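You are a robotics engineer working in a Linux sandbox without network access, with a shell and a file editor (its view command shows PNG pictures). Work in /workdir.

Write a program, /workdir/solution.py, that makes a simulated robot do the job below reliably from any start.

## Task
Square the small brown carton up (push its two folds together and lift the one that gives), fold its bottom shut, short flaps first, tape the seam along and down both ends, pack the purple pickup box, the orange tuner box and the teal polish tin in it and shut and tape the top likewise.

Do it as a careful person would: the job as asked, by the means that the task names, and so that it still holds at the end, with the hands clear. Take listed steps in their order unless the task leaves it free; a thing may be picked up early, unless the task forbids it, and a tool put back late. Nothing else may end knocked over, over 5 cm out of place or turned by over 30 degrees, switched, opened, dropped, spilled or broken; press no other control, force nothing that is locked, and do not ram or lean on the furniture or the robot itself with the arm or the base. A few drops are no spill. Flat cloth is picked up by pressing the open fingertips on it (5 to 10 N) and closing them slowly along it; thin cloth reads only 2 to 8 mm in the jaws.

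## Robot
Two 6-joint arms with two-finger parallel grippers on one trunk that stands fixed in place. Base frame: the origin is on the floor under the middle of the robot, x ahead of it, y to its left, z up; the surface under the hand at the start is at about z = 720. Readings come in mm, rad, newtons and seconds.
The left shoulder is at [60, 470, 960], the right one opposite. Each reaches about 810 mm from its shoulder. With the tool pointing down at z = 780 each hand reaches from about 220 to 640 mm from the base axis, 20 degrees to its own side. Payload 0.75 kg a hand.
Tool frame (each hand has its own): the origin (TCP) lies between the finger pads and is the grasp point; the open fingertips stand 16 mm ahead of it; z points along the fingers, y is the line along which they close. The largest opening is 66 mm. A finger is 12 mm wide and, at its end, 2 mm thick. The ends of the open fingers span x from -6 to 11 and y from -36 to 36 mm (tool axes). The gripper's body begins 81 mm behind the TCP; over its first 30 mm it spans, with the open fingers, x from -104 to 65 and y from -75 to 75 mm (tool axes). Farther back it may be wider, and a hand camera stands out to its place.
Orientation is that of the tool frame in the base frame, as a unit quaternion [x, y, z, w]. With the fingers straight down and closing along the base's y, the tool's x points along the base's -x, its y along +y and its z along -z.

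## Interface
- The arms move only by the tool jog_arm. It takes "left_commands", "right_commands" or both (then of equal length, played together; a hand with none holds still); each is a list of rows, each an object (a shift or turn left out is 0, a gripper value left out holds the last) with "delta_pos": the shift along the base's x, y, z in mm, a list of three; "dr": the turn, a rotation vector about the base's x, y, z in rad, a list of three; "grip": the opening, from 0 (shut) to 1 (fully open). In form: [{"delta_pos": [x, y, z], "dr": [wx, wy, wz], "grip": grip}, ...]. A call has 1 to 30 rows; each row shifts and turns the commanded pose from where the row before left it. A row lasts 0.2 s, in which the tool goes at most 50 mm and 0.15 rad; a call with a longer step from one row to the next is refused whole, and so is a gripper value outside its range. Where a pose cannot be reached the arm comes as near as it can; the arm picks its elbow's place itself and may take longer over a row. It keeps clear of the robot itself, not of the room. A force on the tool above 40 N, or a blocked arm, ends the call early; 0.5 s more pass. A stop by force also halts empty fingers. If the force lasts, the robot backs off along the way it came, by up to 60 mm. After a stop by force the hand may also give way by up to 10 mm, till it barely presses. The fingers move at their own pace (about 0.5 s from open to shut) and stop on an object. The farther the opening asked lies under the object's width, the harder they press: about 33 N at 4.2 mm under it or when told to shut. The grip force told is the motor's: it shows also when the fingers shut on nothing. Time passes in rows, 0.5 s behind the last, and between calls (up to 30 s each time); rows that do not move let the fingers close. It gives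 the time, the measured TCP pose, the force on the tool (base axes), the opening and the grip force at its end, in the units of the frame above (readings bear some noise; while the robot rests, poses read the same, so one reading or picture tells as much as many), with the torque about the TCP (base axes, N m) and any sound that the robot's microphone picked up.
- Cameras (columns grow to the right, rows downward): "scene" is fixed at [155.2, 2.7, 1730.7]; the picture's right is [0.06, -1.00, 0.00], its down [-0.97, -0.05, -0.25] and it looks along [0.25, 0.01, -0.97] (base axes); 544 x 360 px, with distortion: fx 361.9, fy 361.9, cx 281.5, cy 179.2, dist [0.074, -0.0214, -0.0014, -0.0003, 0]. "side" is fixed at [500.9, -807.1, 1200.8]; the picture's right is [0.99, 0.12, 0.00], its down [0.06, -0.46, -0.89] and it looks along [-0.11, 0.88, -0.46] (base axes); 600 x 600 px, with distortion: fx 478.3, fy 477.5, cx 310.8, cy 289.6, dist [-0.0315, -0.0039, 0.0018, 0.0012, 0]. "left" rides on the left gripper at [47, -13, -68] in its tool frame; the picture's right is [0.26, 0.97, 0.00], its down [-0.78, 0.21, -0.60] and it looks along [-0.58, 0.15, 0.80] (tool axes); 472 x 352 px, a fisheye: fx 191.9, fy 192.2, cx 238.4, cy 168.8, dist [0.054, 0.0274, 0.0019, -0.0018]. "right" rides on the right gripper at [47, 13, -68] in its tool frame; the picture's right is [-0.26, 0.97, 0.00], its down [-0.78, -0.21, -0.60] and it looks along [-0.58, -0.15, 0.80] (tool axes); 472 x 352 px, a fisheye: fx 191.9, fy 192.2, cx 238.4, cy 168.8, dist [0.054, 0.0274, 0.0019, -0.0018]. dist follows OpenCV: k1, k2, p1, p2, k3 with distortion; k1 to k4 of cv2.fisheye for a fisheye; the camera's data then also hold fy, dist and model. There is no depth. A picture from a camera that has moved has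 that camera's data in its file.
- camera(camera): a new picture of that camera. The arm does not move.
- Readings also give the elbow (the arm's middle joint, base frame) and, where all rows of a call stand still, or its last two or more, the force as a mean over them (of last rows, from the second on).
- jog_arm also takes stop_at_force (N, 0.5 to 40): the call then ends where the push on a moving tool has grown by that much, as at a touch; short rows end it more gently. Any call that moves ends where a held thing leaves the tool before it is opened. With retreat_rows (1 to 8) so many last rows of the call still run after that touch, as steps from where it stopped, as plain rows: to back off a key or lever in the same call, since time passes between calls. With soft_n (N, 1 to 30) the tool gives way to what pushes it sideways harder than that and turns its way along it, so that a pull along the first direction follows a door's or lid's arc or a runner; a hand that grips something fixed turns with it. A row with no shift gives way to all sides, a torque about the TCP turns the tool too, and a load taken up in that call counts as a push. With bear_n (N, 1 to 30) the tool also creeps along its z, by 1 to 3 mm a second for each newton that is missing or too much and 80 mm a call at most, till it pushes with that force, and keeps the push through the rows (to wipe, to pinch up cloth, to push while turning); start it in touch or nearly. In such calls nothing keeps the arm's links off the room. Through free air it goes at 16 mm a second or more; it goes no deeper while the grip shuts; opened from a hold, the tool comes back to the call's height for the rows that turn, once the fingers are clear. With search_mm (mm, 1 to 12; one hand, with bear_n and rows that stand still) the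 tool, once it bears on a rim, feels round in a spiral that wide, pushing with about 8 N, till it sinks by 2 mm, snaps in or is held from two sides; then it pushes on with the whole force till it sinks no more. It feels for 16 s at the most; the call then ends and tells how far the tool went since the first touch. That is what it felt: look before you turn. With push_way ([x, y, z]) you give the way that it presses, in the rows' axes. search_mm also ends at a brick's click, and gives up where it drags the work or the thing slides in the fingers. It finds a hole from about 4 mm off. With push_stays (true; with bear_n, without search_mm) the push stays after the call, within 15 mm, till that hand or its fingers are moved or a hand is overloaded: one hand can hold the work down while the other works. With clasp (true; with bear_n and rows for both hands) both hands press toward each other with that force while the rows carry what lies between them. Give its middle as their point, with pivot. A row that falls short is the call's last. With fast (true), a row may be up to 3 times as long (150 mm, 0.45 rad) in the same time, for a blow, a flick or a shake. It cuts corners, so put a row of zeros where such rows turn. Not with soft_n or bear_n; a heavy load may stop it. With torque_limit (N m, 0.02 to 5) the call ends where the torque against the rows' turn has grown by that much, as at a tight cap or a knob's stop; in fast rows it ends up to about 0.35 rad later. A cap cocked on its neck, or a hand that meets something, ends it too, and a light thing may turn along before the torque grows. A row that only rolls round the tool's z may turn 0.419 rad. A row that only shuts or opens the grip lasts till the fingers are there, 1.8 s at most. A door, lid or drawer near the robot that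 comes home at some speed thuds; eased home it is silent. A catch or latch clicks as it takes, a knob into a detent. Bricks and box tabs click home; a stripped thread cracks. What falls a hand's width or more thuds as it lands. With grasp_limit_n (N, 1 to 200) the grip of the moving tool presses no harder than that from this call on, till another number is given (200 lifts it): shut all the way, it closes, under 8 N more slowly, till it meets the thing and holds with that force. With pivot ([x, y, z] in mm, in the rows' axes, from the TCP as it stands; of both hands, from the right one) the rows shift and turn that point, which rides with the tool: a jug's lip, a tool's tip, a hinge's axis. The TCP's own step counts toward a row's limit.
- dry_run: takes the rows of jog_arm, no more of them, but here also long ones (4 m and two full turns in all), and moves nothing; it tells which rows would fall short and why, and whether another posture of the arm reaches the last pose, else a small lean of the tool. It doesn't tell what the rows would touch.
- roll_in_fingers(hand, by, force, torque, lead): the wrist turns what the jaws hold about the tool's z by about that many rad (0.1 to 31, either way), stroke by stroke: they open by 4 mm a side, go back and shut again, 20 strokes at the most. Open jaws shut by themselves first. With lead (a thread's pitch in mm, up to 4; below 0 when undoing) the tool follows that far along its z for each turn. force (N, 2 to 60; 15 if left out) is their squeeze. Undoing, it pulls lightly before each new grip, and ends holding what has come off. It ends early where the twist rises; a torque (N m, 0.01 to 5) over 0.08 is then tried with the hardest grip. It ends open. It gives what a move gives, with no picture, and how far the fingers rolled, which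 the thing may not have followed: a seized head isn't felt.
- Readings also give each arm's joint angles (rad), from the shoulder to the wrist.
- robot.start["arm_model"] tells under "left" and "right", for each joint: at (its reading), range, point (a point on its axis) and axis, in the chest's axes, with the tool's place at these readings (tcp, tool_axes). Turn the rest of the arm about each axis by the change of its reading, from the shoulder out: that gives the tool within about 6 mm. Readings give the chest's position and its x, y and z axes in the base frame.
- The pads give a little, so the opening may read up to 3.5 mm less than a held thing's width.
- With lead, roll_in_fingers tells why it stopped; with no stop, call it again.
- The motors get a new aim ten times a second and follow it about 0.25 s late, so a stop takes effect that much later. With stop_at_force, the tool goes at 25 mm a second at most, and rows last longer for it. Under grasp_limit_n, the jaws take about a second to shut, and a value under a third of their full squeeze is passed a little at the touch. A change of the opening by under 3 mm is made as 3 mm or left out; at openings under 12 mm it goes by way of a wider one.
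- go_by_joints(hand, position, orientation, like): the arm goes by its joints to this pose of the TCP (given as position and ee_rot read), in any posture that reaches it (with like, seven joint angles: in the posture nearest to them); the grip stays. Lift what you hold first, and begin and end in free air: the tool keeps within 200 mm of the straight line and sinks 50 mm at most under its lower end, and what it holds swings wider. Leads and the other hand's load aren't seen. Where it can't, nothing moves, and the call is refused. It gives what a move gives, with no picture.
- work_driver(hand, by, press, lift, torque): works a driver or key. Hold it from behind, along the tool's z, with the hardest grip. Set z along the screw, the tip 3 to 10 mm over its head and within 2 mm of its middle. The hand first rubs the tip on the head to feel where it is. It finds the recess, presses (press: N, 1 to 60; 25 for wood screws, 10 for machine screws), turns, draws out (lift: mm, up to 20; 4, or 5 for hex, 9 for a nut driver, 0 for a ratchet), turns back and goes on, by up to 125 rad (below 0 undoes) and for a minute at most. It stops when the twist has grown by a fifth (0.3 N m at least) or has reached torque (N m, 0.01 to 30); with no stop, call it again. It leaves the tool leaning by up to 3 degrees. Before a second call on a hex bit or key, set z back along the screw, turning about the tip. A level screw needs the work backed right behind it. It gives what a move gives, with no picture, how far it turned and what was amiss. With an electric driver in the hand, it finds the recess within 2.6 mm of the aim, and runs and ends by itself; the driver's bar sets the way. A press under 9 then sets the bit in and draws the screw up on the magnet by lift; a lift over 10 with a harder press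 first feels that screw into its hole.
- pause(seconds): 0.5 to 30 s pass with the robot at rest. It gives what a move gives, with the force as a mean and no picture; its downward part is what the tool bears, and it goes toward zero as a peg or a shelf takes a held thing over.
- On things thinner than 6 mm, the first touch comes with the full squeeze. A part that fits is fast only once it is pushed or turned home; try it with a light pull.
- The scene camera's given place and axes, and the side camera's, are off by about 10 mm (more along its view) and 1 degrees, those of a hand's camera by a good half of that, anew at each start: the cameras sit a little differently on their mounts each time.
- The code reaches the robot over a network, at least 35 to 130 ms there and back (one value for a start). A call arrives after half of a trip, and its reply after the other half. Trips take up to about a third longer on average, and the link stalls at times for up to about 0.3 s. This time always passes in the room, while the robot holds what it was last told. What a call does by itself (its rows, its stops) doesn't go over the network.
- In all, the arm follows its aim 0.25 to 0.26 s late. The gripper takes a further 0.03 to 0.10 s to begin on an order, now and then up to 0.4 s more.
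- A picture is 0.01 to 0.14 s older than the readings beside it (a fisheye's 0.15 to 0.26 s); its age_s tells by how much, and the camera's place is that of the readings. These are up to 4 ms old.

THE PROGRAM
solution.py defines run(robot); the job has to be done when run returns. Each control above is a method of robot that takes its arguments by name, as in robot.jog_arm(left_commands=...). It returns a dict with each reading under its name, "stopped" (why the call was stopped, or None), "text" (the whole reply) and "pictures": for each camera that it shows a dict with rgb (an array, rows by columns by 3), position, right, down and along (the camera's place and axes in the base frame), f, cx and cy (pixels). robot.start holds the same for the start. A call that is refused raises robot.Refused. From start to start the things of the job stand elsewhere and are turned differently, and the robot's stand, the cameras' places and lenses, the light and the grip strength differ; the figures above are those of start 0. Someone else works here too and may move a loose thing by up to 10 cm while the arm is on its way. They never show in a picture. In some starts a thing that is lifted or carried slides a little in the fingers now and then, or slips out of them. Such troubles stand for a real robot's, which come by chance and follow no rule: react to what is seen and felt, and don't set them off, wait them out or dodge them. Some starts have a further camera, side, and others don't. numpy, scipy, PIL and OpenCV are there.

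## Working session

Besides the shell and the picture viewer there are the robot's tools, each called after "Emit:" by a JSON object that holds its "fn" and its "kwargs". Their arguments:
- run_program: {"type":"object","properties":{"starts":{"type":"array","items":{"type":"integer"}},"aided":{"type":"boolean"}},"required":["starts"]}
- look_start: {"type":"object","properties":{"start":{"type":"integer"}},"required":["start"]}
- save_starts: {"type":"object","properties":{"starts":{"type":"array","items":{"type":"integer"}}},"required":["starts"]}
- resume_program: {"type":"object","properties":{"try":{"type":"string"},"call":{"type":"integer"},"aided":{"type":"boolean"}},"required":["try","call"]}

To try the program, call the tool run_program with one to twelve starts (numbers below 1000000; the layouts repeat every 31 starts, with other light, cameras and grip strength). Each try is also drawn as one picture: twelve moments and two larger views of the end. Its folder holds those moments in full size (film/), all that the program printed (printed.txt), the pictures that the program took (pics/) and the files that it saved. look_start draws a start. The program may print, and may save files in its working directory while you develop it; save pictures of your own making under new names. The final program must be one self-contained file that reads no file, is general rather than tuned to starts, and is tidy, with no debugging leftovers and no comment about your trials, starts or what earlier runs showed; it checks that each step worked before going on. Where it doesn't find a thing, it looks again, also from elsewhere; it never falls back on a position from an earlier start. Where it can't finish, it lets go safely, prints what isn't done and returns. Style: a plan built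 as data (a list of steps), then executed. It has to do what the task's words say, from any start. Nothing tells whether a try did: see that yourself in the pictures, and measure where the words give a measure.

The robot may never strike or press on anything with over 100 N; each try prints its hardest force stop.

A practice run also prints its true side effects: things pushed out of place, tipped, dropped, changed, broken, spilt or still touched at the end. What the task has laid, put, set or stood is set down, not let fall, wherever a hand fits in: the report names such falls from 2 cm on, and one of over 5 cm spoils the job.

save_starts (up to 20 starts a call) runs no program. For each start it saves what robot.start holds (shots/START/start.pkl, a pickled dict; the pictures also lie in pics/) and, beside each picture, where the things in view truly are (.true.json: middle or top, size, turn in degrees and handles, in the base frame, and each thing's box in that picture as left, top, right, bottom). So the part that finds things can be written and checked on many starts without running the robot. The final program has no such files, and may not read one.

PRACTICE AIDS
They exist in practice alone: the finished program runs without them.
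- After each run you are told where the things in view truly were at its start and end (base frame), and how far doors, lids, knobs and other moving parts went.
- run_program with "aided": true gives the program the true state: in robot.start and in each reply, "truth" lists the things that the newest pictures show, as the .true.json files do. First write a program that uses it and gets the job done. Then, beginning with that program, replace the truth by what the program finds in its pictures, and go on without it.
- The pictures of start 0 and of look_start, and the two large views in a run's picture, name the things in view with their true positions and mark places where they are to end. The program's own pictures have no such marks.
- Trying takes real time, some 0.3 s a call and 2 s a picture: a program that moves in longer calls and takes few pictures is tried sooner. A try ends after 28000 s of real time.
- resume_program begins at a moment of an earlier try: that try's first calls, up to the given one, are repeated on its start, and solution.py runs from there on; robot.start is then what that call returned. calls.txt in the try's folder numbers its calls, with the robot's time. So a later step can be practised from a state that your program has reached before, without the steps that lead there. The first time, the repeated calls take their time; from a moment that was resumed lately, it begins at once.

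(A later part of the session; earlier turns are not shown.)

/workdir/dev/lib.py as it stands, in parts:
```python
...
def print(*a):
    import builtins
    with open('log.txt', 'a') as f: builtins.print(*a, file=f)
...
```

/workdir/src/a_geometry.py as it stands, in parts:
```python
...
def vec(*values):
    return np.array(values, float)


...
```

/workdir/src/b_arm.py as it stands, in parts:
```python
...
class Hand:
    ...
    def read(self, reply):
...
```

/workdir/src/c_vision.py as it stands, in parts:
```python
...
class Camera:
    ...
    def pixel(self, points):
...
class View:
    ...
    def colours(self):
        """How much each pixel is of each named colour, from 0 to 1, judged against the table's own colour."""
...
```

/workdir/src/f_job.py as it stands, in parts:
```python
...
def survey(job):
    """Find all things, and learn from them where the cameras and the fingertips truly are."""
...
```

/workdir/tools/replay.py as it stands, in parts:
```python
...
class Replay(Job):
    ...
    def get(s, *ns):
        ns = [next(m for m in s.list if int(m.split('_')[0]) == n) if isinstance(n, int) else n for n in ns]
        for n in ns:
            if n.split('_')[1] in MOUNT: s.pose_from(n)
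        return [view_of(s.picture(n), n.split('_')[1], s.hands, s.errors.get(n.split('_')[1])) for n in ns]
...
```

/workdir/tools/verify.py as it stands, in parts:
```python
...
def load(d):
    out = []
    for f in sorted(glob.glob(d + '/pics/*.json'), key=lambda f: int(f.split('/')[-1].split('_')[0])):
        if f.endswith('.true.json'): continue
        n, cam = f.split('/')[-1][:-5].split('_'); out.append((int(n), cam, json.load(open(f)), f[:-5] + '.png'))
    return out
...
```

```bash
cd /workdir; python3 tools/verify.py 116_start; cp view/m.png view/v116.png; cat src/e_sight.py
```

```text
/workdir/runs/116_start3140 IndexError('list index out of range')
/workdir/runs/116_start3145 IndexError('list index out of range')


# ---------------------------------------------------------------------------------------------------------------------
# Looking: pictures, finding things in them, and the calibration of cameras and joints
# ---------------------------------------------------------------------------------------------------------------------
def mounted(view, zero_error, mount_error):
    """Where a hand's camera truly was, given the errors of the joints' zeros and of its mount."""
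    told, true = view.hand.pose(view.told), view.hand.pose(view.told + zero_error)
    camera = view.given.moved(np.r_[told.R @ mount_error[:3], told.R @ mount_error[3:]])
    return camera.moved(np.r_[true.p - told.p, turn_between(told.R, true.R)], told.p)


def view_of(picture, name, hands, error):
    view = View(picture)
    view.name, view.hand = name, next((hand for hand in hands if hand.name == name), None)
    if view.hand:
        view.told = view.hand.joints - view.hand.zero_error
        view.camera = mounted(view, view.hand.zero_error, view.hand.mount_error)
    else:
        view.camera = view.given.moved(error)
    for hand in hands:
        elbow, wrist, tcp, forearm, _, tool = hand.links(hand.joints)
        parts = gripper_parts(hand.gap, hand.side)
        for part in parts[:3] if hand is view.hand else parts:
            view.leave_out(tcp + part @ tool.T, 7 if hand is view.hand else 2)
        if hand is not view.hand:
            cube = CORNERS @ forearm.T * 36
            for a, b in ((hand.shoulder, elbow), (elbow, wrist), (wrist, tcp - tool[:, 2] * 150)):
                view.leave_out(np.concatenate([a + cube, b + cube]), 2)
    return view


def refine(things, views, spread=(12, 12, 4), blurs=(4, 3, 2, 1.5, 1, 0.8, 0.7), others=()):
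    """The things moved onto their edges in the views, and how well they match there. Others may hide them."""
    count = len(spread) * len(things)
    screens = [box.corners()[BOX_FACES] for other in others for box in other.boxes()]

    def moved(values):
        return [thing.moved(by) for thing, by in zip(things, values[:count].reshape(len(things), -1))]

    def model(values):
        shown, result = moved(values), []
        for view, by in zip(views, values[count:].reshape(-1, 6)):
            outline = outline_of(shown, view.camera.place)
            result.append((view, view.camera.moved(by), Outline(outline.edges, np.concatenate([outline.faces, *screens]))))
        return result

    wobbles = [vec(2, 2, 2, 0.4, 0.4, 0.4) * (view.name != 'scene' and len(views) > 1) for view in views]
    spreads = np.concatenate([np.tile(spread, len(things)), *wobbles])
    result = fit(model, np.zeros(len(spreads)), spreads, blurs)
    return moved(result.values), result


def best_fit(guesses, views, others=()):
    fits = (refine([rival], views, rival.spread, others=others) for guess in guesses for rival in guess.rivals(views))
    return max(fits, key=lambda found: found[1].score)


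def fit_close(thing, view):
    """A box or the tin as a hand sees it from close by, and how well its edges and colours match.

    At this range a few mm shift the picture far, so the fit starts from many places and heights."""
    def model(by):
        camera = view.camera.moved([0, 0, by[3], 0, 0, 0])
        return [(view, camera, thing.moved(by[:3]).outline(camera.place))]

    def rated(start):
        result = fit(model, np.zeros(4), (8, 8, 3, 6), start=start)
        found = thing.moved(result.values[:3])
        top = found.middle[2] + found.size[2] / 2 - result.values[3]
        colours = locate(view, found.paint(), top, found.middle, 0, [found.yaw], 2.5)[0][0]
        return result.score + 80 * colours, found, result.match + colours

    return max(map(rated, product(range(-10, 11, 5), range(-10, 11, 5), [0], (-5, 2, 9))), key=lambda found: found[0])[1:]


def sweep(thing, views, radius, yaws, count=4):
    """The few places near a thing's own that lay its outline best on edges in views from afar, with their scores."""
    dx, dy = np.meshgrid(*[np.arange(-radius, radius + 1, 3.0)] * 2)
    scores = np.zeros((len(yaws), *dx.shape))
    for view in views:
        slopes = [cv2.Sobel(view.marks, -1, *order, scale=0.2) for order in ((1, 0), (0, 1))]
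        layers = []
        for angle in np.arange(0, 180, 22.5):
            size = norm(slopes[0] * cosd(angle) + slopes[1] * sind(angle)).astype(np.float32)
            size = size ** 2 / (size ** 2 + 0.07 ** 2)
            layers.append((cv2.GaussianBlur(size, (0, 0), 0.8) - cv2.GaussianBlur(size, (0, 0), 5)) * view.usable)
        for score, yaw in zip(scores, yaws):
            outline = thing.moved([0, 0, yaw]).outline(view.camera.place)
            which, share, pixels, normals = outline.pieces(view, view.camera, 9, everywhere=True)
            points = outline.points(which, share)
            steps = [(view.camera.pixel(points + way * 40) - view.camera.pixel(points - way * 40)) / 80 for way in (X, Y)]
            for pixel, normal, a, b in zip(pixels, normals, *steps):
                layer = layers[round(azimuth(normal) / 22.5) % 8]
                score += sample(layer, pixel + dx[..., None] * a + dy[..., None] * b)
    found = []
    for _ in range(count):
        k, row, column = np.unravel_index(scores.argmax(), scores.shape)
        found.append((scores[k, row, column], thing.moved([dx[row, column], dy[row, column], yaws[k]])))
        scores[max(k - 2, 0):k + 3, max(row - 3, 0):row + 4, max(column - 3, 0):column + 4] = -np.inf
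    return found


def tint_meter(views):
    """A function that counts the pixels of a gun's strongly coloured parts: those that show such a colour, and all."""
    def cover(gun):
        sums, bodies = np.zeros(2), [(body, 255) for body in gun.bodies()]
        for view, tint in zip(views, tints):
            mask, behind = np.zeros(tint.shape[:2], np.uint8), (view.camera.place - gun.middle) @ gun.axes[:, 2] < 0
            for body, value in bodies + [(gun.middle + Gun.SIDE_PLATE @ gun.axes.T, 0)] * int(behind):
                hull = cv2.convexHull(np.round(view.camera.pixel(body).clip(-5e3, 5e3) * 16).astype(np.int32))
                cv2.fillConvexPoly(mask, hull, value, cv2.LINE_AA, 4)
            sums += mask.ravel().astype(np.float32) @ tint.reshape(-1, 2) / 255
        return sums

    tints = []
    for view in views:
        strength = view.redness + view.yellowness
        vivid = above(strength, np.percentile(strength[view.usable > 0], 80) + 0.25, 0.3)
        tints.append(np.dstack([vivid * view.usable, view.usable]).astype(np.float32))
    return cover


def tinted(gun, views):
    """The shift and turn at which the held gun best covers the strong colours in the views, and how well it does."""
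    def cover(by):
        return meter(gun.moved([*by[:3], 0, *by[3:]]))

    meter = tint_meter(views)
    _, by = minimise(lambda by: 8 * norm(by / vec(8, 4, 4, 8, 2)) ** 2 + cover(by) @ (-2, 1),
                     (0, 12), (0, 8), (0, 8), (0, 5, -5, 10, -10, 15), (0, 3))
    vivid, area = cover(by)
    return by, vivid / (area + 200)


def spot_fallen(views, around, radius):
    """The gun in whichever way it rests, found by its red handle and fitted by its strong colours, or None."""
    def fitted(gun):
        cost, by = descend(lambda by: meter(gun.moved(by)) @ (-2, 1), (0, 0, 0), (12, 12, 6))
        return cost, gun.moved(by)

    meter, guesses = tint_meter(views), []
    for view in views:
        peaks = locate(view, [('red', slab(0, 0, 105, 22))], TABLE + 38, around, radius, range(0, 180, 10), 4.0)
        score, yaw, place = max(peaks, key=lambda peak: peak[0])
        for (axes, height), about in product(Gun.RESTING, (0, 180) if score > 0.25 else ()):
            gun = Gun(Z * (TABLE + height), turn(Z, yaw + about) @ axes)
            guesses.append(gun.moved([*(place - gun.point(*Gun.HANDLE - 8 * X))[:2], 0]))
    fits = [fitted(gun) for gun in sorted(guesses, key=lambda gun: meter(gun) @ (-2, 1))[:14]]
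    log('  fallen', *['%d:%s' % (c, np.r_[g.middle[:2], g.yaw, g.axes[2, 1:] * 10].round()) for c, g in sorted(fits, key=lambda f: f[0])[:5:2]])
    _, gun = min(fits, key=lambda found: found[0], default=(0, None))
    return gun if gun and gun.red_handle(views) > 5 else None


def on_handle(gun, view):
    """The gun moved till its handle lies on the red band that the holding hand sees, and how clear the band's sides are.

    The band's width at either end tells how far that end is from the camera."""
    def redness(along, across):
        points = gun.middle + (face + along[:, None, None] * X + across[:, None] * Y) @ gun.axes.T
        return cv2.GaussianBlur(sample(red, view.camera.pixel(points)), (0, 0), 2).clip(0)

    def side(best):
        lean, column = np.unravel_index(best, sums.shape)
        return across[column] + leans[lean] * vec(-0.05, 0.05)

    red = view.rgb.astype(np.float32) @ np.float32((1, -2, 1))
    face, eye = vec(*Gun.FACE), (view.camera.place - gun.middle) @ gun.axes
    along, across, leans = np.arange(-8, -90, -1.0), np.arange(-25, 25, 0.1), np.arange(-160, 161, 2)
    band = redness(along, across)
    slope = np.gradient(band / (band.max(1, keepdims=True) + 20), axis=1)
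    columns = np.arange(len(across))[:, None] + leans[:, None, None] * np.linspace(-0.5, 0.5, len(along))
    sums = sample(slope, np.stack(np.broadcast_arrays(columns, np.arange(len(along))), -1)).sum(2)
    left, right = side(sums.argmax()), side(sums.argmin())
    middle, scale, ahead = (left + right) / 2, Gun.BREADTH / np.maximum(right - left, 5), np.arange(-23, 37, 0.25)
    end = ahead[np.gradient(redness(ahead, middle[0] + np.arange(-4, 5)).mean(1)).argmin()]
    head, tail, tip = (eye + (face + (x, middle[k], 0) - eye) * scale[k]
                       for x, k in ((along[0], 0), (along[-1], 1), (end, 0)))
    way = unit(head - tail)
    turned = gun.moved([0, 0, 0, *np.degrees(np.cross(X, way))])
    shift = gun.point(*head + way * ((tip - head) @ way)) - turned.point(*face)
    return replace(turned, middle=turned.middle + shift), min(sums.max(), -sums.min())


def slot_depth(carton, view):
    """How much darker the flat carton is where the slots between its upper flaps should be."""
    along, out = np.meshgrid(np.arange(-14, 15, 2.0), np.r_[-112:-58:4, 60:114:4])
    points = carton.at(-1, 1) + along[..., None] * carton.axes[:, 0] + out[..., None] * carton.axes[:, 2]
    pixels = view.camera.pixel(points)
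    tones = sample(view.tone, pixels)[(sample(view.usable, pixels) > 0.99).all(1)]
    return np.median(tones) - tones.mean(0).min() if len(tones) else 0.0


def spot(thing, view, around, radius):
    """Find a thing that lies on the table by its colours and then its edges: a list with the best find, if there is one."""
    top = TABLE + 8 if isinstance(thing, Carton) else thing.middle[2] + thing.size[2] / 2 * (not isinstance(thing, Tin))
    plain = len(thing.paint()) == 1
    yaws = [0] if isinstance(thing, Tin) else range(0, 180 if plain else 360, 4 if plain else 6)
    peaks = locate(view, thing.paint(), top, around, radius, yaws, 4.0 if plain and len(yaws) > 1 else 2.5)
    peaks, fits = sorted(peaks, key=lambda peak: -peak[0]), []
    needed = 0.97 if isinstance(thing, Block) and thing.colour != 'any' else 0
    for k, (score, yaw, place) in enumerate(peaks):
        if score < max(0.25, 0.8 * peaks[0][0]) or len(fits) > 3 or any(abs(wrap(yaw - peak[1])) < 20 for peak in peaks[:k]):
            continue
        guess = thing.placed(place, yaw)
        if isinstance(thing, Carton):
            guess = max(guess, guess.moved([0, 0, 180]), key=lambda carton: slot_depth(carton, view))
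        (found,), result = best_fit([guess], [view])
        if result.match > max(0.3, needed - score) and (not isinstance(thing, Gun) or found.red_handle([view]) > 3):
            fits.append((score + result.match / 3, found))
    return [found for _, found in sorted(fits, key=lambda found: found[0])[-1:]]


def find_leaflet(view):
    """A leaning wall that stands for the leaflet, set on the edge of its white face that is nearest to the robot."""
    white = cv2.morphologyEx((view.colours['white'] * view.usable > 0.7).astype(np.uint8), cv2.MORPH_CLOSE, np.ones((5, 5)))
    _, labels, stats, _ = cv2.connectedComponentsWithStats(white)
    points = view.camera.on_level(np.argwhere(labels > 0)[:, ::-1], TABLE)
    inside = (points[:, 0] > 480) & (points[:, 0] < 1100) & (np.abs(points[:, 1]) < 650)
    parts = labels[labels > 0]
    if inside.sum() < 300:
        return []
    hull = cv2.convexHull(points[inside & (parts == np.bincount(parts[inside]).argmax()), :2].astype(np.float32))[:, 0]
    hull = cv2.approxPolyDP(hull, 8, True)[:, 0]
    a, b = max(zip(hull, np.roll(hull, -1, 0)), key=lambda side: side[0][1] - side[1][1])
    axes = turn(Z, azimuth(a - b) - 90) @ turn(Y, 20)
    return [Box(at_height((a + b) / 2, TABLE) + axes @ vec(50, 0, 140), axes, vec(100, max(norm(a - b), 420) + 30, 300))]


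def align(view, things):
    """How the view's camera has to be moved to see the things where they are taken to be, or None."""
    outline = outline_of(things, view.camera.place)

    def model(by):
        return [(view, view.given.moved(by), outline)]

    spread, step = ([16] * 3 + [4] * 3, 3) if view.hand else ([14] * 3 + [1.5] * 3, 1)
    tries = np.concatenate([np.zeros((1, 3)), CORNERS, np.eye(3) * 2, np.eye(3) * -2]) * step
    rough = max((fit(model, np.zeros(6), spread, (7, 6, 5, 4, 3, 2, 1.5), np.r_[0, 0, 0, angles]) for angles in tries),
                key=lambda result: result.score)
    fine = fit(model, np.zeros(6), spread, (2, 1.5, 1, 1), rough.values)
    return fine.values if fine.match > 0.42 and fine.count > 50 else None


def bundle(things, starts, hands, blurs):
    """Fit the things, the cameras and the joints' zeros together, from how each view is taken to lie off.

    Sets the hands' errors and the views' cameras; a view that fits ill with the rest is left out."""
    wobble, first = [1.5, 1.5, 1.5, 0.3, 0.3, 0.3], 24 + 3 * len(things)

    def parts(values):
        arms = {hand: (np.radians(part[:6]), part[6:]) for hand, part in zip(hands, values[:24].reshape(2, 12))}
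        moved = [thing.moved(by) for thing, by in zip(things, values[24:first].reshape(-1, 3))]
        return moved, arms, dict(zip(starts, values[first:].reshape(-1, 6)))

    def model(values):
        moved, arms, offs = parts(values)
        outline = outline_of(moved, None)
        return [(view, (mounted(view, *arms[view.hand]) if view.hand else view.given).moved(by), outline)
                for view, by in offs.items()]

    while True:
        spread = np.concatenate([[1.5, 1.5, 1.5, 4, 1.5, 3, 4, 4, 7, 0.6, 0.6, 0.6] * 2, [30, 30, 3] * len(things),
                                 *(wobble if view.hand else [10, 10, 10, 1, 1, 1] for view in starts)])
        start = np.concatenate([*(np.r_[np.degrees(hand.zero_error), hand.mount_error] for hand in hands),
                                np.zeros(3 * len(things)), *starts.values()])
        moved, arms, offs = parts(fit(model, np.zeros(len(spread)), spread, blurs, start).values)
        odd = {view: norm(by / wobble) for view, by in offs.items() if view.hand}
        if max(odd.values(), default=0) < 4.5:
            break
        del starts[max(odd, key=odd.get)]
    for hand in hands:
        hand.zero_error, hand.mount_error = arms[hand]
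    return moved, offs


def calibrate(things, views, hands):
    """Make all views agree, first on the first thing alone. Gives the things and how each view of use lay off."""
    starts = {view: align(view, things[:1]) for view in views}
    (lead,), offs = bundle(things[:1], {v: by for v, by in starts.items() if by is not None}, hands, (1, 1.5, 1.5, 1, 1))
    before = views[0].camera
    for view in views:
        view.camera = mounted(view, view.hand.zero_error, view.hand.mount_error) if view.hand else view.given
        view.camera = view.camera.moved(offs.get(view, np.zeros(6)))
    others = [thing.placed(views[0].camera.on_level(before.pixel(thing.middle), thing.middle[2]), thing.yaw)
              for thing in things[1:]]
    others, _ = refine(others, views, blurs=(6, 5, 4, 3, 2, 1.5))
    starts = {view: offs.get(view, np.zeros(6)) for view in views if view.hand or view in offs}
    return bundle([lead, *others], starts, hands, (3, 2, 1.5, 1, 1, 0.8))
```

View /workdir/view/v116.png

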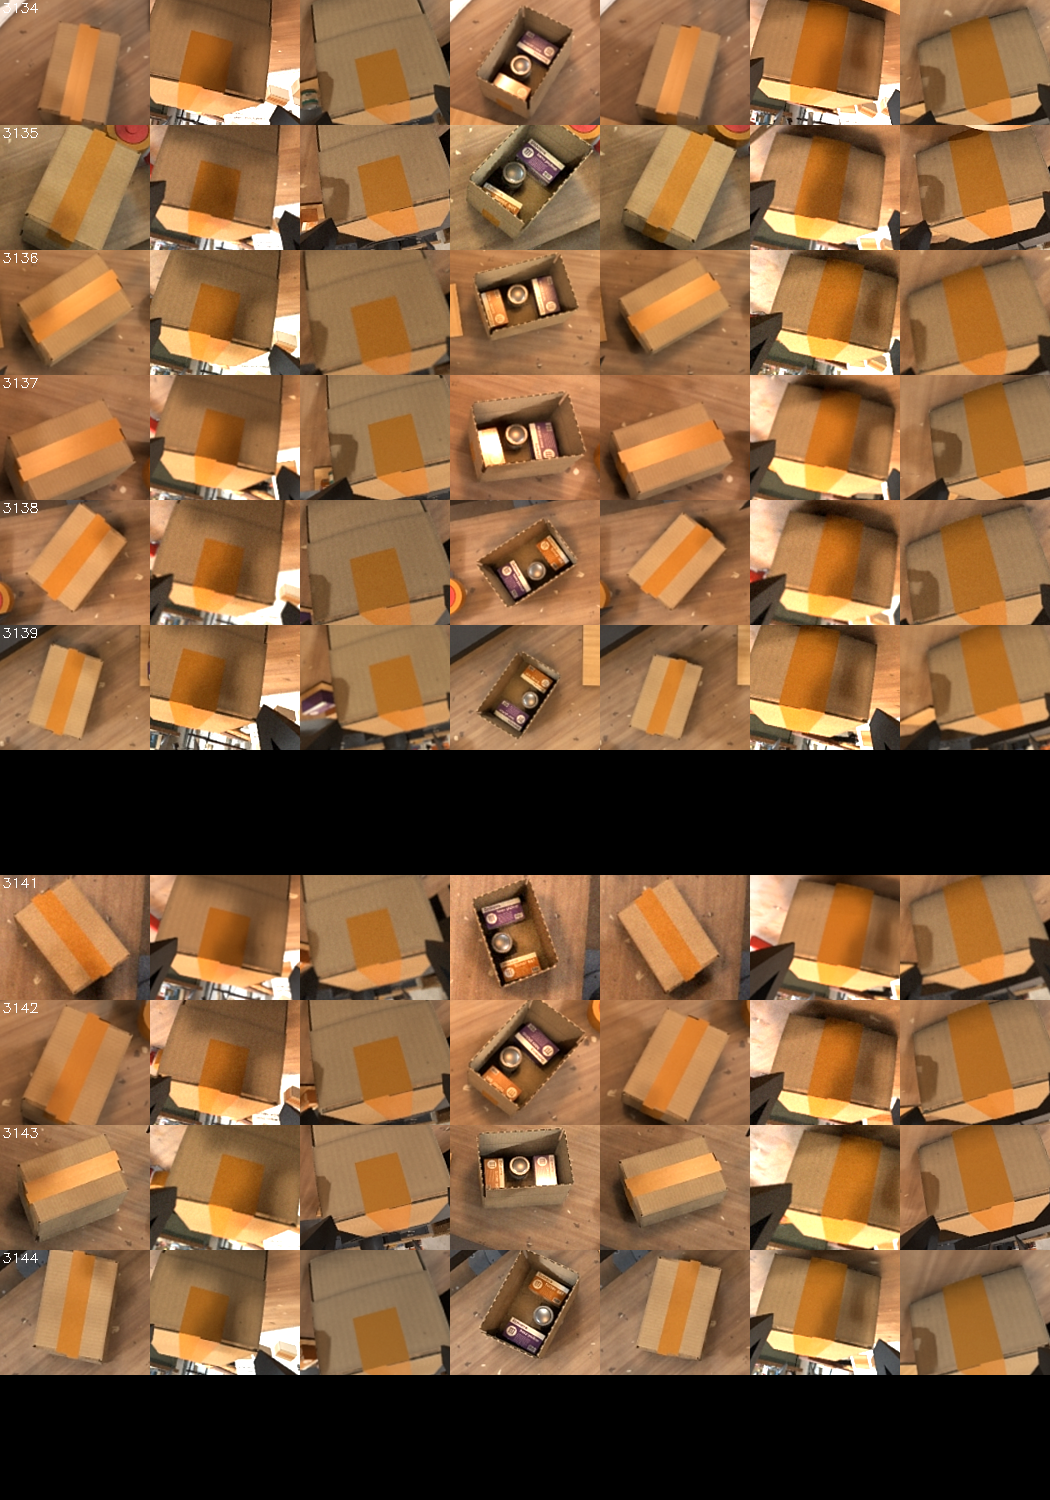

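View /workdir/runs/116_start3140/film.png

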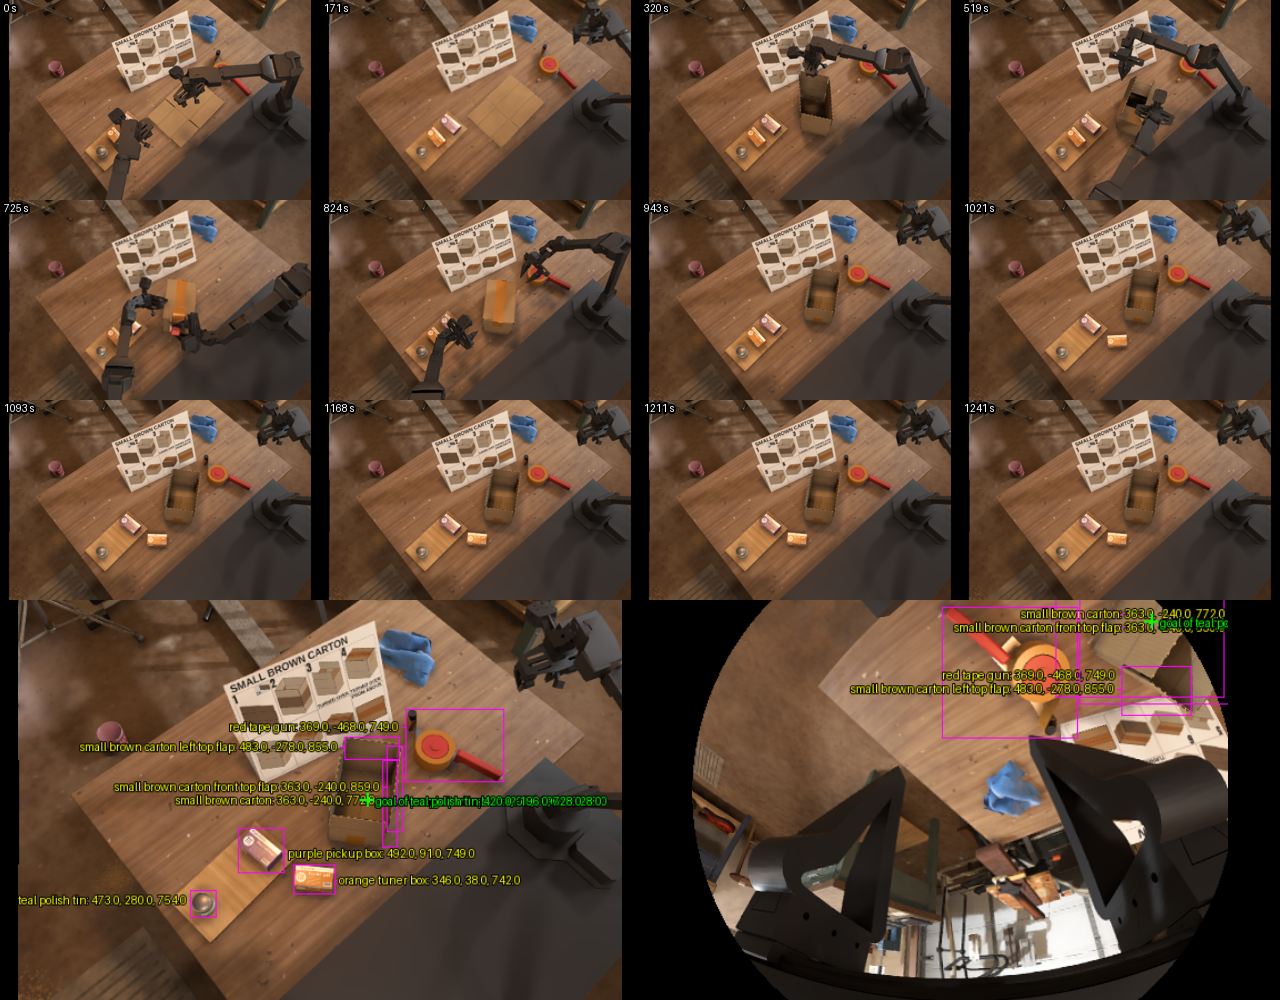

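```bash
cd /workdir; sed -n 165,245p src/f_job.py; sed -n 1,110p src/d_things.py
```

```text
        self.things[name] = found
        return found

    def find(self, name, thing, around, radius):
        """Look for a thing that lies flat: with the hands parked, then from elsewhere, and at last farther round."""
        def all_views():
            self.park()
            yield self.views(self.right if name == 'gun' else self.left)
            for hand, row in product(self.hands, LOOKOUTS[1:3]):
                self.park(self.other(hand))
                self.go(hand, posture(hand, row))
                yield self.views(hand, fixed=())

        tried = []
        for views in all_views():
            if self.spot_in(views, name, thing, around, radius):
                return
            tried.append(views)
        if not any(self.spot_in(views, name, thing, around, 2.5 * radius) for views in tried):
            raise Trouble(f'the {name} is not to be seen')

    def find_again(self, name):
        """Find a box, the tin or the gun near its last place, on the board or beside it."""
        self.find(name, self.things[name], self.things[name].middle, 170)
        thing, (board,) = self.things[name], self.things['board'].boxes()
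        if name in goods():
            raised = board.distance(at_height(thing.middle, board.middle[2])) < 0
            self.things[name] = replace(thing, middle=thing.laid().middle + Z * board.size[2] * raised)
            self.park()
            self.look(name, self.views(self.left))
        return self.things[name]

    def masked(self, view, name):
        """The view without the other things, which might be taken for the named one."""
        view = copy(view)
        view.usable = view.usable.copy()
        for box in self.obstacles(name, 'board', *(goods() if name == 'board' else ())):
            view.leave_out(box.corners(), 0)
        for box in self.leaflet:
            view.leave_out(box.corners(), 4)
        return view

    def spot_in(self, views, name, thing, around, radius):
        """Whether the thing shows by its colours in any of the views from above, and then by its edges in all of them."""
        guesses = [guess for view in views if view.name != 'side'
                   for guess in spot(thing, self.masked(view, name), around, radius)]
        return bool(guesses) and self.look(name, views, guesses)


def survey(job):
    """Find all things, and learn from them where the cameras and the fingertips truly are."""
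    job.things.clear()
    job.park()
    fixed = job.views()
    job.leaflet = find_leaflet(fixed[0])
    wanted = [('carton', flat_carton(), vec(400, -150, 0), 280), ('board', order_board(), vec(420, 200, 0), 280),
              *((name, thing, vec(420, 200, 0), 330) for name, thing in goods().items())]
    for name, *search in wanted:
        if not job.spot_in(fixed[:1], name, *search):
            job.find(name, *search)
            job.park()
    views = list(fixed)
    for hand in job.hands:
        for row in LOOKOUTS:
            job.go(hand, posture(hand, row))
            views += job.views(hand, fixed=())
        job.park(hand)
    marks = ['carton', 'board', 'purple box', 'orange box']
    fitted, offs = calibrate([job.things[name] for name in marks], views, job.hands)
    if fixed[0] not in offs or min(sum(view.hand is hand for view in offs) for hand in job.hands) < 4:
        raise Trouble('the pictures do not agree with each other')
    job.errors = {view.name: offs[view] for view in fixed if view in offs}
    job.things.update(zip(marks, fitted))
    job.calibrated = True
    views = job.views()
    job.leaflet = find_leaflet(views[0])
    for name, *search in wanted:
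        if name not in marks or not job.look(name, views):
            job.find(name, *search)
    job.find('gun', Gun(vec(0, 0, TABLE + 29), np.eye(3)), vec(420, -470, 0), 240)
    job.gun_home = job.gun_left = job.things['gun']


# ---------------------------------------------------------------------------------------------------------------------
# The things of the job
# ---------------------------------------------------------------------------------------------------------------------
LONG, SHORT, FLAP, CARD, TAPE = 210.0, 140.0, 70.0, 3.5, 48.0
LONG_HINGE, SHORT_HINGE = 50.5, 47.0
TOP, BOTTOM = 0, 1
FRONT, RIGHT, BACK, LEFT = range(4)


@dataclass
class Thing:
    middle: np.ndarray
    axes: np.ndarray
    spread, weight = (10, 10, 3), 1.0

    @property
    def yaw(self):
        return azimuth(self.axes[:, 0])

    def moved(self, by):
        """Shifted by the first two values and turned about the upright by the third."""
        return replace(self, middle=self.middle + at_height(by, 0), axes=turn(Z, by[2]) @ self.axes)

    def placed(self, place, yaw):
        return self.moved([*(place - self.middle)[:2], yaw - self.yaw])

    def laid(self, level=TABLE):
        """The thing as it would lie flat beneath its place."""
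        return replace(self, middle=at_height(self.middle, level + self.size[2] / 2), axes=turn(Z, self.yaw))

    def rivals(self, views):
        """Poses from which to fit the thing, where edges near its own may mislead."""
        return [self]

    def point(self, *local):
        return self.middle + self.axes @ vec(*local)

    def within(self, pose):
        """The thing in the axes of a tool at the pose."""
        return replace(self, middle=pose.R.T @ (self.middle - pose.p), axes=pose.R.T @ self.axes)

    def carried(self, pose):
        return replace(self, middle=pose.point(self.middle), axes=pose.R @ self.axes)

    def holding(self, grip, moved):
        """The hand's pose that brings the thing, held at the grip, to where the moved one is."""
        turned = moved.axes @ self.axes.T
        return Pose(moved.middle + turned @ (grip.p - self.middle), turned @ grip.R)


@dataclass
class Block(Thing):
    """A box of goods, whose top has a pale strip and a round logo, or the board that the goods lie on."""
    size: np.ndarray
    colour: str

    def boxes(self):
        return [Box(self.middle, self.axes, self.size)]

    def paint(self):
        def label(u, v):
            return np.minimum(strip(u, v), logo(u, v))

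        length, width, _ = self.size
        top = slab(0, 0, length, width)
        if self.colour == 'any':
            return [('any', top)]
        strip, logo = slab(0, width * 3 / 8, length, width / 4), disc(-length / 3, -width / 10, width / 4)
        return [(self.colour, lambda u, v: np.maximum(top(u, v), -label(u, v))), ('pale', label)]

    def outline(self, eye):
        outline = Outline.of_box(self.boxes()[0])
        if self.colour != 'any':
            strip = [self.point(*self.size * (end, 0.25, 0.5)) for end in (-0.5, 0.5)]
            outline.edges = np.concatenate([outline.edges, [strip]])
        return outline


@dataclass
class Tin(Block):
    def rivals(self, views):
        return [self.moved([x, y, 0]) for x, y in product((0, -12, 12), repeat=2)]

    def paint(self):
        return [('grey', disc(0, 0, self.size[0] / 2))]

    def outline(self, eye):
        outline = Outline.of_drum(self.middle, self.axes, self.size[0] / 2, self.size[2], eye)
        lid = [self.point(21 * cosd(angle), 21 * sind(angle), self.size[2] / 2) for angle in range(0, 361, 24)]
        outline.edges = np.concatenate([outline.edges, list(zip(lid, lid[1:]))])
        return outline


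@dataclass
class Gun(Thing):
    """The tape gun. Its first axis runs from the handle to the roller, its third along the roller."""
    size, weight = vec(307, 125, 58), 4.5
    ROLL, HANDLE, ROLLER, GRIP = vec(38.4, 8.4, 0), vec(-84, -18, 0), vec(142.5, -51, 0), vec(-46, -18, -4)
    FACE, BREADTH = (-22, -18, 13), 21.2
    SIDE_PLATE = np.array([(-38, -30, -27), (-38, 25, -27), (66, 25, -27), (150, -42, -27), (142, -55, -27)])
    RESTING = [(np.eye(3), 29), (turn(X, 180), 28), (turn(Y, -22) @ turn(X, -90), 49), (turn(Y, -7) @ turn(X, 90), 45)]

    def moved(self, by):
        """Six values shift it and turn it about the grip, in its own axes."""
        if len(by) == 3:
            return super().moved(by)
        axes = self.axes @ rotation(by[3:])
        return Gun(self.point(*self.GRIP + by[:3]) - axes @ self.GRIP, axes)
```

```bash
cd /workdir; cat src/c_vision.py | sed -n 1,150p; cat > /tmp/ls.py <<'EOF'
import sys; a=sys.argv[1]; sys.argv=['x']
exec(open('/workdir/tools/verify.py').read().split("if __name__")[0])
P = load('/workdir/runs/'+a)
print(' '.join('%d%s' % (n, c[0] if c!='side' else 'S') for n, c, _, _ in P))
EOF
python3 /tmp/ls.py 116_start3140
```

```text
# ---------------------------------------------------------------------------------------------------------------------
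# Vision: cameras, and the fit of outline models to the edges in their pictures
# ---------------------------------------------------------------------------------------------------------------------
@dataclass
class Camera:
    place: np.ndarray
    axes: np.ndarray
    focal: np.ndarray
    centre: np.ndarray
    dist: np.ndarray
    fisheye: bool

    @classmethod
    def of(cls, picture):
        u, _, vt = np.linalg.svd(np.column_stack([picture['right'], picture['down'], picture['along']]))
        return cls(vec(*picture['position']), u @ vt, vec(picture['f'], picture.get('fy', picture['f'])),
                   vec(picture['cx'], picture['cy']), vec(*picture.get('dist', [0] * 5)),
                   picture.get('model') == 'fisheye')

    def moved(self, by, about=None):
        """The camera shifted by the first three values and turned by the last three, about itself or a point."""
        about, turned = self.place if about is None else about, rotation(by[3:6])
        return replace(self, place=about + by[:3] + turned @ (self.place - about), axes=turned @ self.axes)

    def pixel(self, points):
        q, k = (points - self.place) @ self.axes, self.dist
        if self.fisheye:
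            r = norm(q[..., :2]) + 1e-9
            t = np.arctan2(r, q[..., 2])
            d = q[..., :2] * (t * np.polyval([*k[3::-1], 1], np.minimum(t * t, 3)) / r)[..., None]
        else:
            d = q[..., :2] / np.maximum(q[..., 2:], 1e-3)
            x, y = d[..., 0], d[..., 1]
            r2 = np.minimum(x * x + y * y, 2)
            skew = np.stack([2 * k[2] * x * y + k[3] * (r2 + 2 * x * x), k[2] * (r2 + 2 * y * y) + 2 * k[3] * x * y], -1)
            d = d * np.polyval([k[4], k[1], k[0], 1], r2)[..., None] + skew
        return d * self.focal + self.centre

    def ray(self, pixels):
        want = (np.asarray(pixels, float) - self.centre) / self.focal
        d = want.copy()
        for _ in range(25):
            r = norm(d)[..., None] + 1e-9
            q = np.concatenate([d * np.sin(r) / r, np.cos(r)] if self.fisheye else [d, np.ones_like(r)], -1)
            way = unit(q) @ self.axes.T
            d = d + 0.6 * (want - (self.pixel(self.place + way * 100) - self.centre) / self.focal)
        return way

    def on_level(self, pixels, z):
        way = self.ray(pixels)
        return self.place + way * ((z - self.place[2]) / way[..., 2])[..., None]


def sample(image, pixels):
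    """The image's values at pixel positions of any shape; zero outside it."""
    flat = np.clip(pixels, -1e4, 1e4).astype(np.float32).reshape(-1, 2)
    padded = np.resize(flat, (-(-len(flat) // 1024), 1024, 2))
    values = cv2.remap(image, padded, None, cv2.INTER_LINEAR).reshape(-1, *image.shape[2:])
    return values[:len(flat)].reshape(pixels.shape[:-1] + image.shape[2:])


def above(value, level, softness):
    return np.clip((value - level) / softness + 0.5, 0, 1)


class View:
    """A picture with its camera, and which of its pixels are not taken up by the robot."""

    def __init__(self, picture):
        self.given = self.camera = Camera.of(picture)
        self.rgb, self.hand, self.told = picture['rgb'], None, None
        red, green, blue = np.log(cv2.GaussianBlur(self.rgb.astype(np.float32), (0, 0), 0.7) + 6).transpose(2, 0, 1)
        self.tone, self.redness, self.yellowness = (red + green + blue) / 3, red - green, green - blue
        self.marks = np.dstack([self.tone, 2.0 * self.yellowness - 2.4 * self.redness, 0.5 * (red - blue)])
        self.usable = np.zeros(self.tone.shape, np.float32)
        self.usable[3:-3, 3:-3] = 1
        if self.camera.fisheye:
            rows, columns = np.indices(self.tone.shape)
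            self.usable *= np.hypot(columns - self.camera.centre[0], rows - self.camera.centre[1]) < 226

    def leave_out(self, points, margin=3):
        """Ignore the pixels covered by the convex body with these corners."""
        pairs = (points[:, None] + points[None]).reshape(-1, 3) / 2
        ahead = pairs[unit(pairs - self.camera.place) @ self.camera.axes[:, 2] > 0.15]
        if len(ahead):
            hull = cv2.convexHull(np.round(self.camera.pixel(ahead)).astype(np.int32))
            cv2.fillPoly(self.usable, [hull], 0)
            cv2.polylines(self.usable, [hull], True, 0, 2 * margin + 1)

    @cached_property
    def colours(self):
        """How much each pixel is of each named colour, from 0 to 1, judged against the table's own colour."""
        x, y = np.meshgrid(np.arange(220, 590, 8.0), np.arange(-600, 380, 8.0))
        pixels = self.camera.pixel(np.dstack([x, y, np.full_like(x, TABLE)]))
        planes = np.dstack([self.tone, self.redness, self.yellowness])
        seen = sample(planes, pixels)[sample(self.usable, pixels) > 0.99]
        seen = seen if len(seen) > 50 else planes[self.usable > 0]
        tone, redness, yellowness = np.median(seen, axis=0)
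        r, y = (self.redness - redness) / (redness + yellowness), (self.yellowness - yellowness) / (redness + yellowness)
        hue = np.degrees(np.arctan2(self.yellowness, self.redness) - np.percentile(np.arctan2(seen[:, 2], seen[:, 1]), 36))
        maps = {'card': above(hue, 3.8, 4) * above(r + y, -0.45, 0.2) * above(-hue, -25, 5),
                'purple': above(-y, 0.65, 0.3) * above(r, -0.45, 0.2),
                'orange': above(r + y, 0.55, 0.4) * above(y, 0.2, 0.2),
                'red': above(r - y, 0.52, 0.3) * above(r, 0.15, 0.15),
                'white': above(-r - y, 0.35, 0.2) * above(self.tone - tone, 0.4, 0.2),
                'grey': above(-r - y, 0.25, 0.3)}
        maps['any'] = np.max(list(maps.values()), axis=0)
        weakest = np.log(self.rgb.min(2) + 6.0)
        maps['pale'] = above(weakest - cv2.GaussianBlur(weakest, (0, 0), 4), 0.08, 0.16)
        return {name: share.astype(np.float32) for name, share in maps.items()}

    def edge_strength(self, pixels, normals, offsets):
        """How much like an edge the picture is, from 0 to 1, at the offsets across each piece of outline."""
        along = normals[..., ::-1] * (1, -1)
        grid = pixels[:, None] + normals[:, None] * offsets[:, None]
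        change = sum(sample(self.marks, grid + (along * a + normals * 0.8)[:, None])
                     - sample(self.marks, grid + (along * a - normals * 0.8)[:, None]) for a in (-3, -1, 1, 3)) / 4
        size = norm(change)
        crest = (size >= np.roll(size, 1, 1)) & (size >= np.roll(size, -1, 1))
        crest[:, 0] = crest[:, -1] = False
        return crest * size ** 2 / (size ** 2 + 0.07 ** 2) * (sample(self.usable, grid) > 0.99)


@dataclass
class Outline:
    """Straight edges that may show in a picture, and the parallelograms that may hide them."""
    edges: np.ndarray
    faces: np.ndarray

    def __add__(self, other):
        return Outline(np.concatenate([self.edges, other.edges]), np.concatenate([self.faces, other.faces]))

    @classmethod
    def of_box(cls, box):
        corners = box.corners()
        return cls(corners[BOX_EDGES], corners[BOX_FACES])

    @classmethod
    def of_rounded(cls, box, eye):
        """A box with rounded edges, which shows only its silhouette; the other edges shrink to nothing."""
        outline, local = cls.of_box(box), (eye - box.middle) @ box.axes
        for k, (i, j) in enumerate(BOX_EDGES):
            facing = (local * CORNERS[i] > box.size / 2)[CORNERS[i] == CORNERS[j]]
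            if facing.sum() != 1:
                outline.edges[k, 1] = outline.edges[k, 0]
        return outline

    @classmethod
0l 0s 0S 0r 4s 5S 7s 8S 9l 13l 17l 21l 25l 30l 35l 41r 45r 49r 53r 58r 63r 66s 67S 69s 70S 71l 73s 74S 75r 80r 99s 100S 101r 104s 105S 118s 119S 124s 125S 126l 127r 155s 156S 161s 162S 163r 180s 181S 184s 185S 186r 201s 202S 205s 206S 207r 222s 223S 227s 228l 229r 231s 232S 233l 234r 247s 248S 252s 253l 254r 256s 257S 258l 259r 267s 268l 269r 271s 272S 273l 274r 300s 301S 305s 306S 307l 308r 321s 322S 325s 326S 336s 337S 338s 340s 341S 342r 346r 362s 363S 364l 373s 374S 375l 377s 378l 388r 412r 445s 446S 447r 448s 449S 450s 454s 455S 456l 457r 462s 463S 473s 474S 478s 479S 480l 481r 495s 496S 501s 502S 514s 515S 517s 518S 519l 522l 525s 526S 527l 531l 550s 551S 552l 554s 555S 556l 560r 565s 566S 568s 569S 570l 572s 573S 574l 578r 589s 590S 592s 593S 594l 596s 597S 598l 602r 613s 614S 616s 617S 618l 620s 621S 622l 626r 638s 639S 641s 642S 643l 645s 646S 647l 651r 662s 663S 665s 666S 667l 670l 673l 677r 680r 684s 685S 687s 688S 689l 691s 692S 693l 697r
```

```bash
cd /workdir; sed -n 150,256p src/c_vision.py | grep -n "def locate" -A45; grep -n "def goods" -A8 src/d_things.py; grep -n "def obstacles" -A10 src/f_job.py; grep -n "def resting" -A8 src/f_job.py; cat > /tmp/r4.py <<'EOF'
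exec(open('/workdir/tools/replay.py').read())
job = Replay('116_start3140'); survey(job)
print({k: t.middle.round() for k, t in job.things.items()})
def q(*ns): job.queue = [next(m for m in job.list if int(m.split('_')[0]) == n) for n in ns]
pickle.dump((job.things, job.errors, job.leaflet), open('/tmp/j3140.pkl', 'wb')) if False else None
T = []
for n in (4, 517, 519, 522, 525, 527):
    v, = job.get(n)
    x, y = v.camera.pixel(vec(485, 150, 770)); r = 60 if v.name == 'scene' else 110
    im = cv2.warpAffine(v.rgb[..., ::-1], np.array([[100 / r, 0, 100 - 100 / r * x], [0, 100 / r, 100 - 100 / r * y]]), (200, 200), flags=cv2.INTER_CUBIC)
    col = [im] + [cv2.cvtColor(cv2.warpAffine((v.colours[c] * 255).astype(np.uint8), np.array([[100 / r, 0, 100 - 100 / r * x], [0, 100 / r, 100 - 100 / r * y]]), (200, 200)), cv2.COLOR_GRAY2BGR) for c in ('purple', 'orange', 'pale')]
    T.append(np.vstack(col))
cv2.imwrite('/workdir/view/m.png', np.hstack(T))
EOF
time python3 /tmp/r4.py 2>&1 | tail -40
```

```text
88:def locate(view, paint, z, around, radius, yaws, cell=3.0):
89-    """For each yaw: how well and where, at the height z, the patches of colour stand out from what is round them."""
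90-    reach = np.arange(-70, 71) * cell
91-    u, v = np.meshgrid(reach, reach)
92-    half = int(max(np.hypot(u, v)[shape(u, v) < 15].max() for _, shape in paint) / cell) + 1
93-    u, v = np.meshgrid(*[np.arange(-half, half + 1) * cell] * 2)
94-    x, y = np.meshgrid(*[np.arange(-int(radius / cell) - half, int(radius / cell) + half + 1) * cell] * 2)
95-    pixels = view.camera.pixel(at_height(around, z) + x[..., None] * X + y[..., None] * Y)
96-    maps = {name: (sample(view.colours[name], pixels) - 0.15) * sample(view.usable, pixels) for name, _ in paint}
97-    peaks = []
98-    for yaw in yaws:
99-        score = 0
100-        for name, shape in paint:
101-            d = shape(u * cosd(yaw) + v * sind(yaw), v * cosd(yaw) - u * sind(yaw))
102-            inside, ring = d < 0, (d > 2) & (d < 15)
103-            kernel = (inside / inside.sum() - ring / ring.sum()) / len(paint)
104-            score = score + cv2.matchTemplate(maps[name], kernel.astype(np.float32), cv2.TM_CCORR)
105-        row, column = np.unravel_index(score.argmax(), score.shape)
106-        peaks.append((score[row, column], yaw, at_height(around, z) + vec(x[0, column + half], y[row + half, 0], 0)))
107-    return peaks
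268:def goods():
269-    def on_board(kind, size, colour):
270-        return kind(vec(0, 0, TABLE + 9 + size[2] / 2), np.eye(3), vec(*size), colour)
271-
272-    return {'purple box': on_board(Block, (100, 55, 40), 'purple'), 'orange box': on_board(Block, (95, 50, 45), 'orange'),
273-            'tin': on_board(Tin, (52, 52, 50), 'grey')}
274-
275-
276-def outline_of(things, eye):
79:    def obstacles(self, *but):
80-        return self.leaflet + [box for thing in self.resting(*but) for box in thing.boxes()]
81-
82-    def views(self, *hands, fixed=None):
83-        """New pictures from the hands' cameras and from those that stand still."""
84-        if hands:
85-            self.wait(0.5)
86-        return [view_of(self.call('camera', camera=name)['pictures'][name], name, self.hands, self.errors.get(name))
87-                for name in [*(self.errors if fixed is None else fixed), *(hand.name for hand in hands)]]
88-
89-    def go(self, hand, joints, gap=JAWS):
75:    def resting(self, *but):
76-        """The things that no hand holds."""
77-        return [thing for name, thing in self.things.items() if name not in (*but, self.left.holds, self.right.holds)]
78-
79-    def obstacles(self, *but):
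80-        return self.leaflet + [box for thing in self.resting(*but) for box in thing.boxes()]
81-
82-    def views(self, *hands, fixed=None):
83-        """New pictures from the hands' cameras and from those that stand still."""
  look carton m0.65 n93 sc60 [ 376. -170.  726.] -87 [0. 0. 0. 0.] 2 False
  look board m0.78 n62 sc50 [496. 201. 724.] 4
  look purple box m0.37 n151 sc5 [499. 199. 749.] 178
  look orange box m0.60 n32 sc16 [501. 105. 752.] -174
  look tin m0.56 n41 sc19 [487. 293. 754.] -0
  look carton m0.71 n250 sc178 [ 373. -190.  726.] -86 [0. 0. 0. 0.] 2 False
  look board m0.76 n187 sc149 [486. 183. 724.] 5
  look purple box m0.56 n114 sc41 [490. 181. 749.] -179
  look orange box m0.58 n95 sc43 [493.  88. 752.] -172
  look tin m0.66 n147 sc87 [476. 276. 754.] 0
  look gun m0.76 n272 sc204 [ 355. -489.  749.] -5
{'carton': array([ 373., -190.,  726.]), 'board': array([486., 183., 724.]), 'purple box': array([490., 181., 749.]), 'orange box': array([493.,  88., 752.]), 'tin': array([476., 276., 754.]), 'gun': array([ 355., -489.,  749.])}
real	0m16.592s
user	0m19.531s
sys	0m0.244s
```

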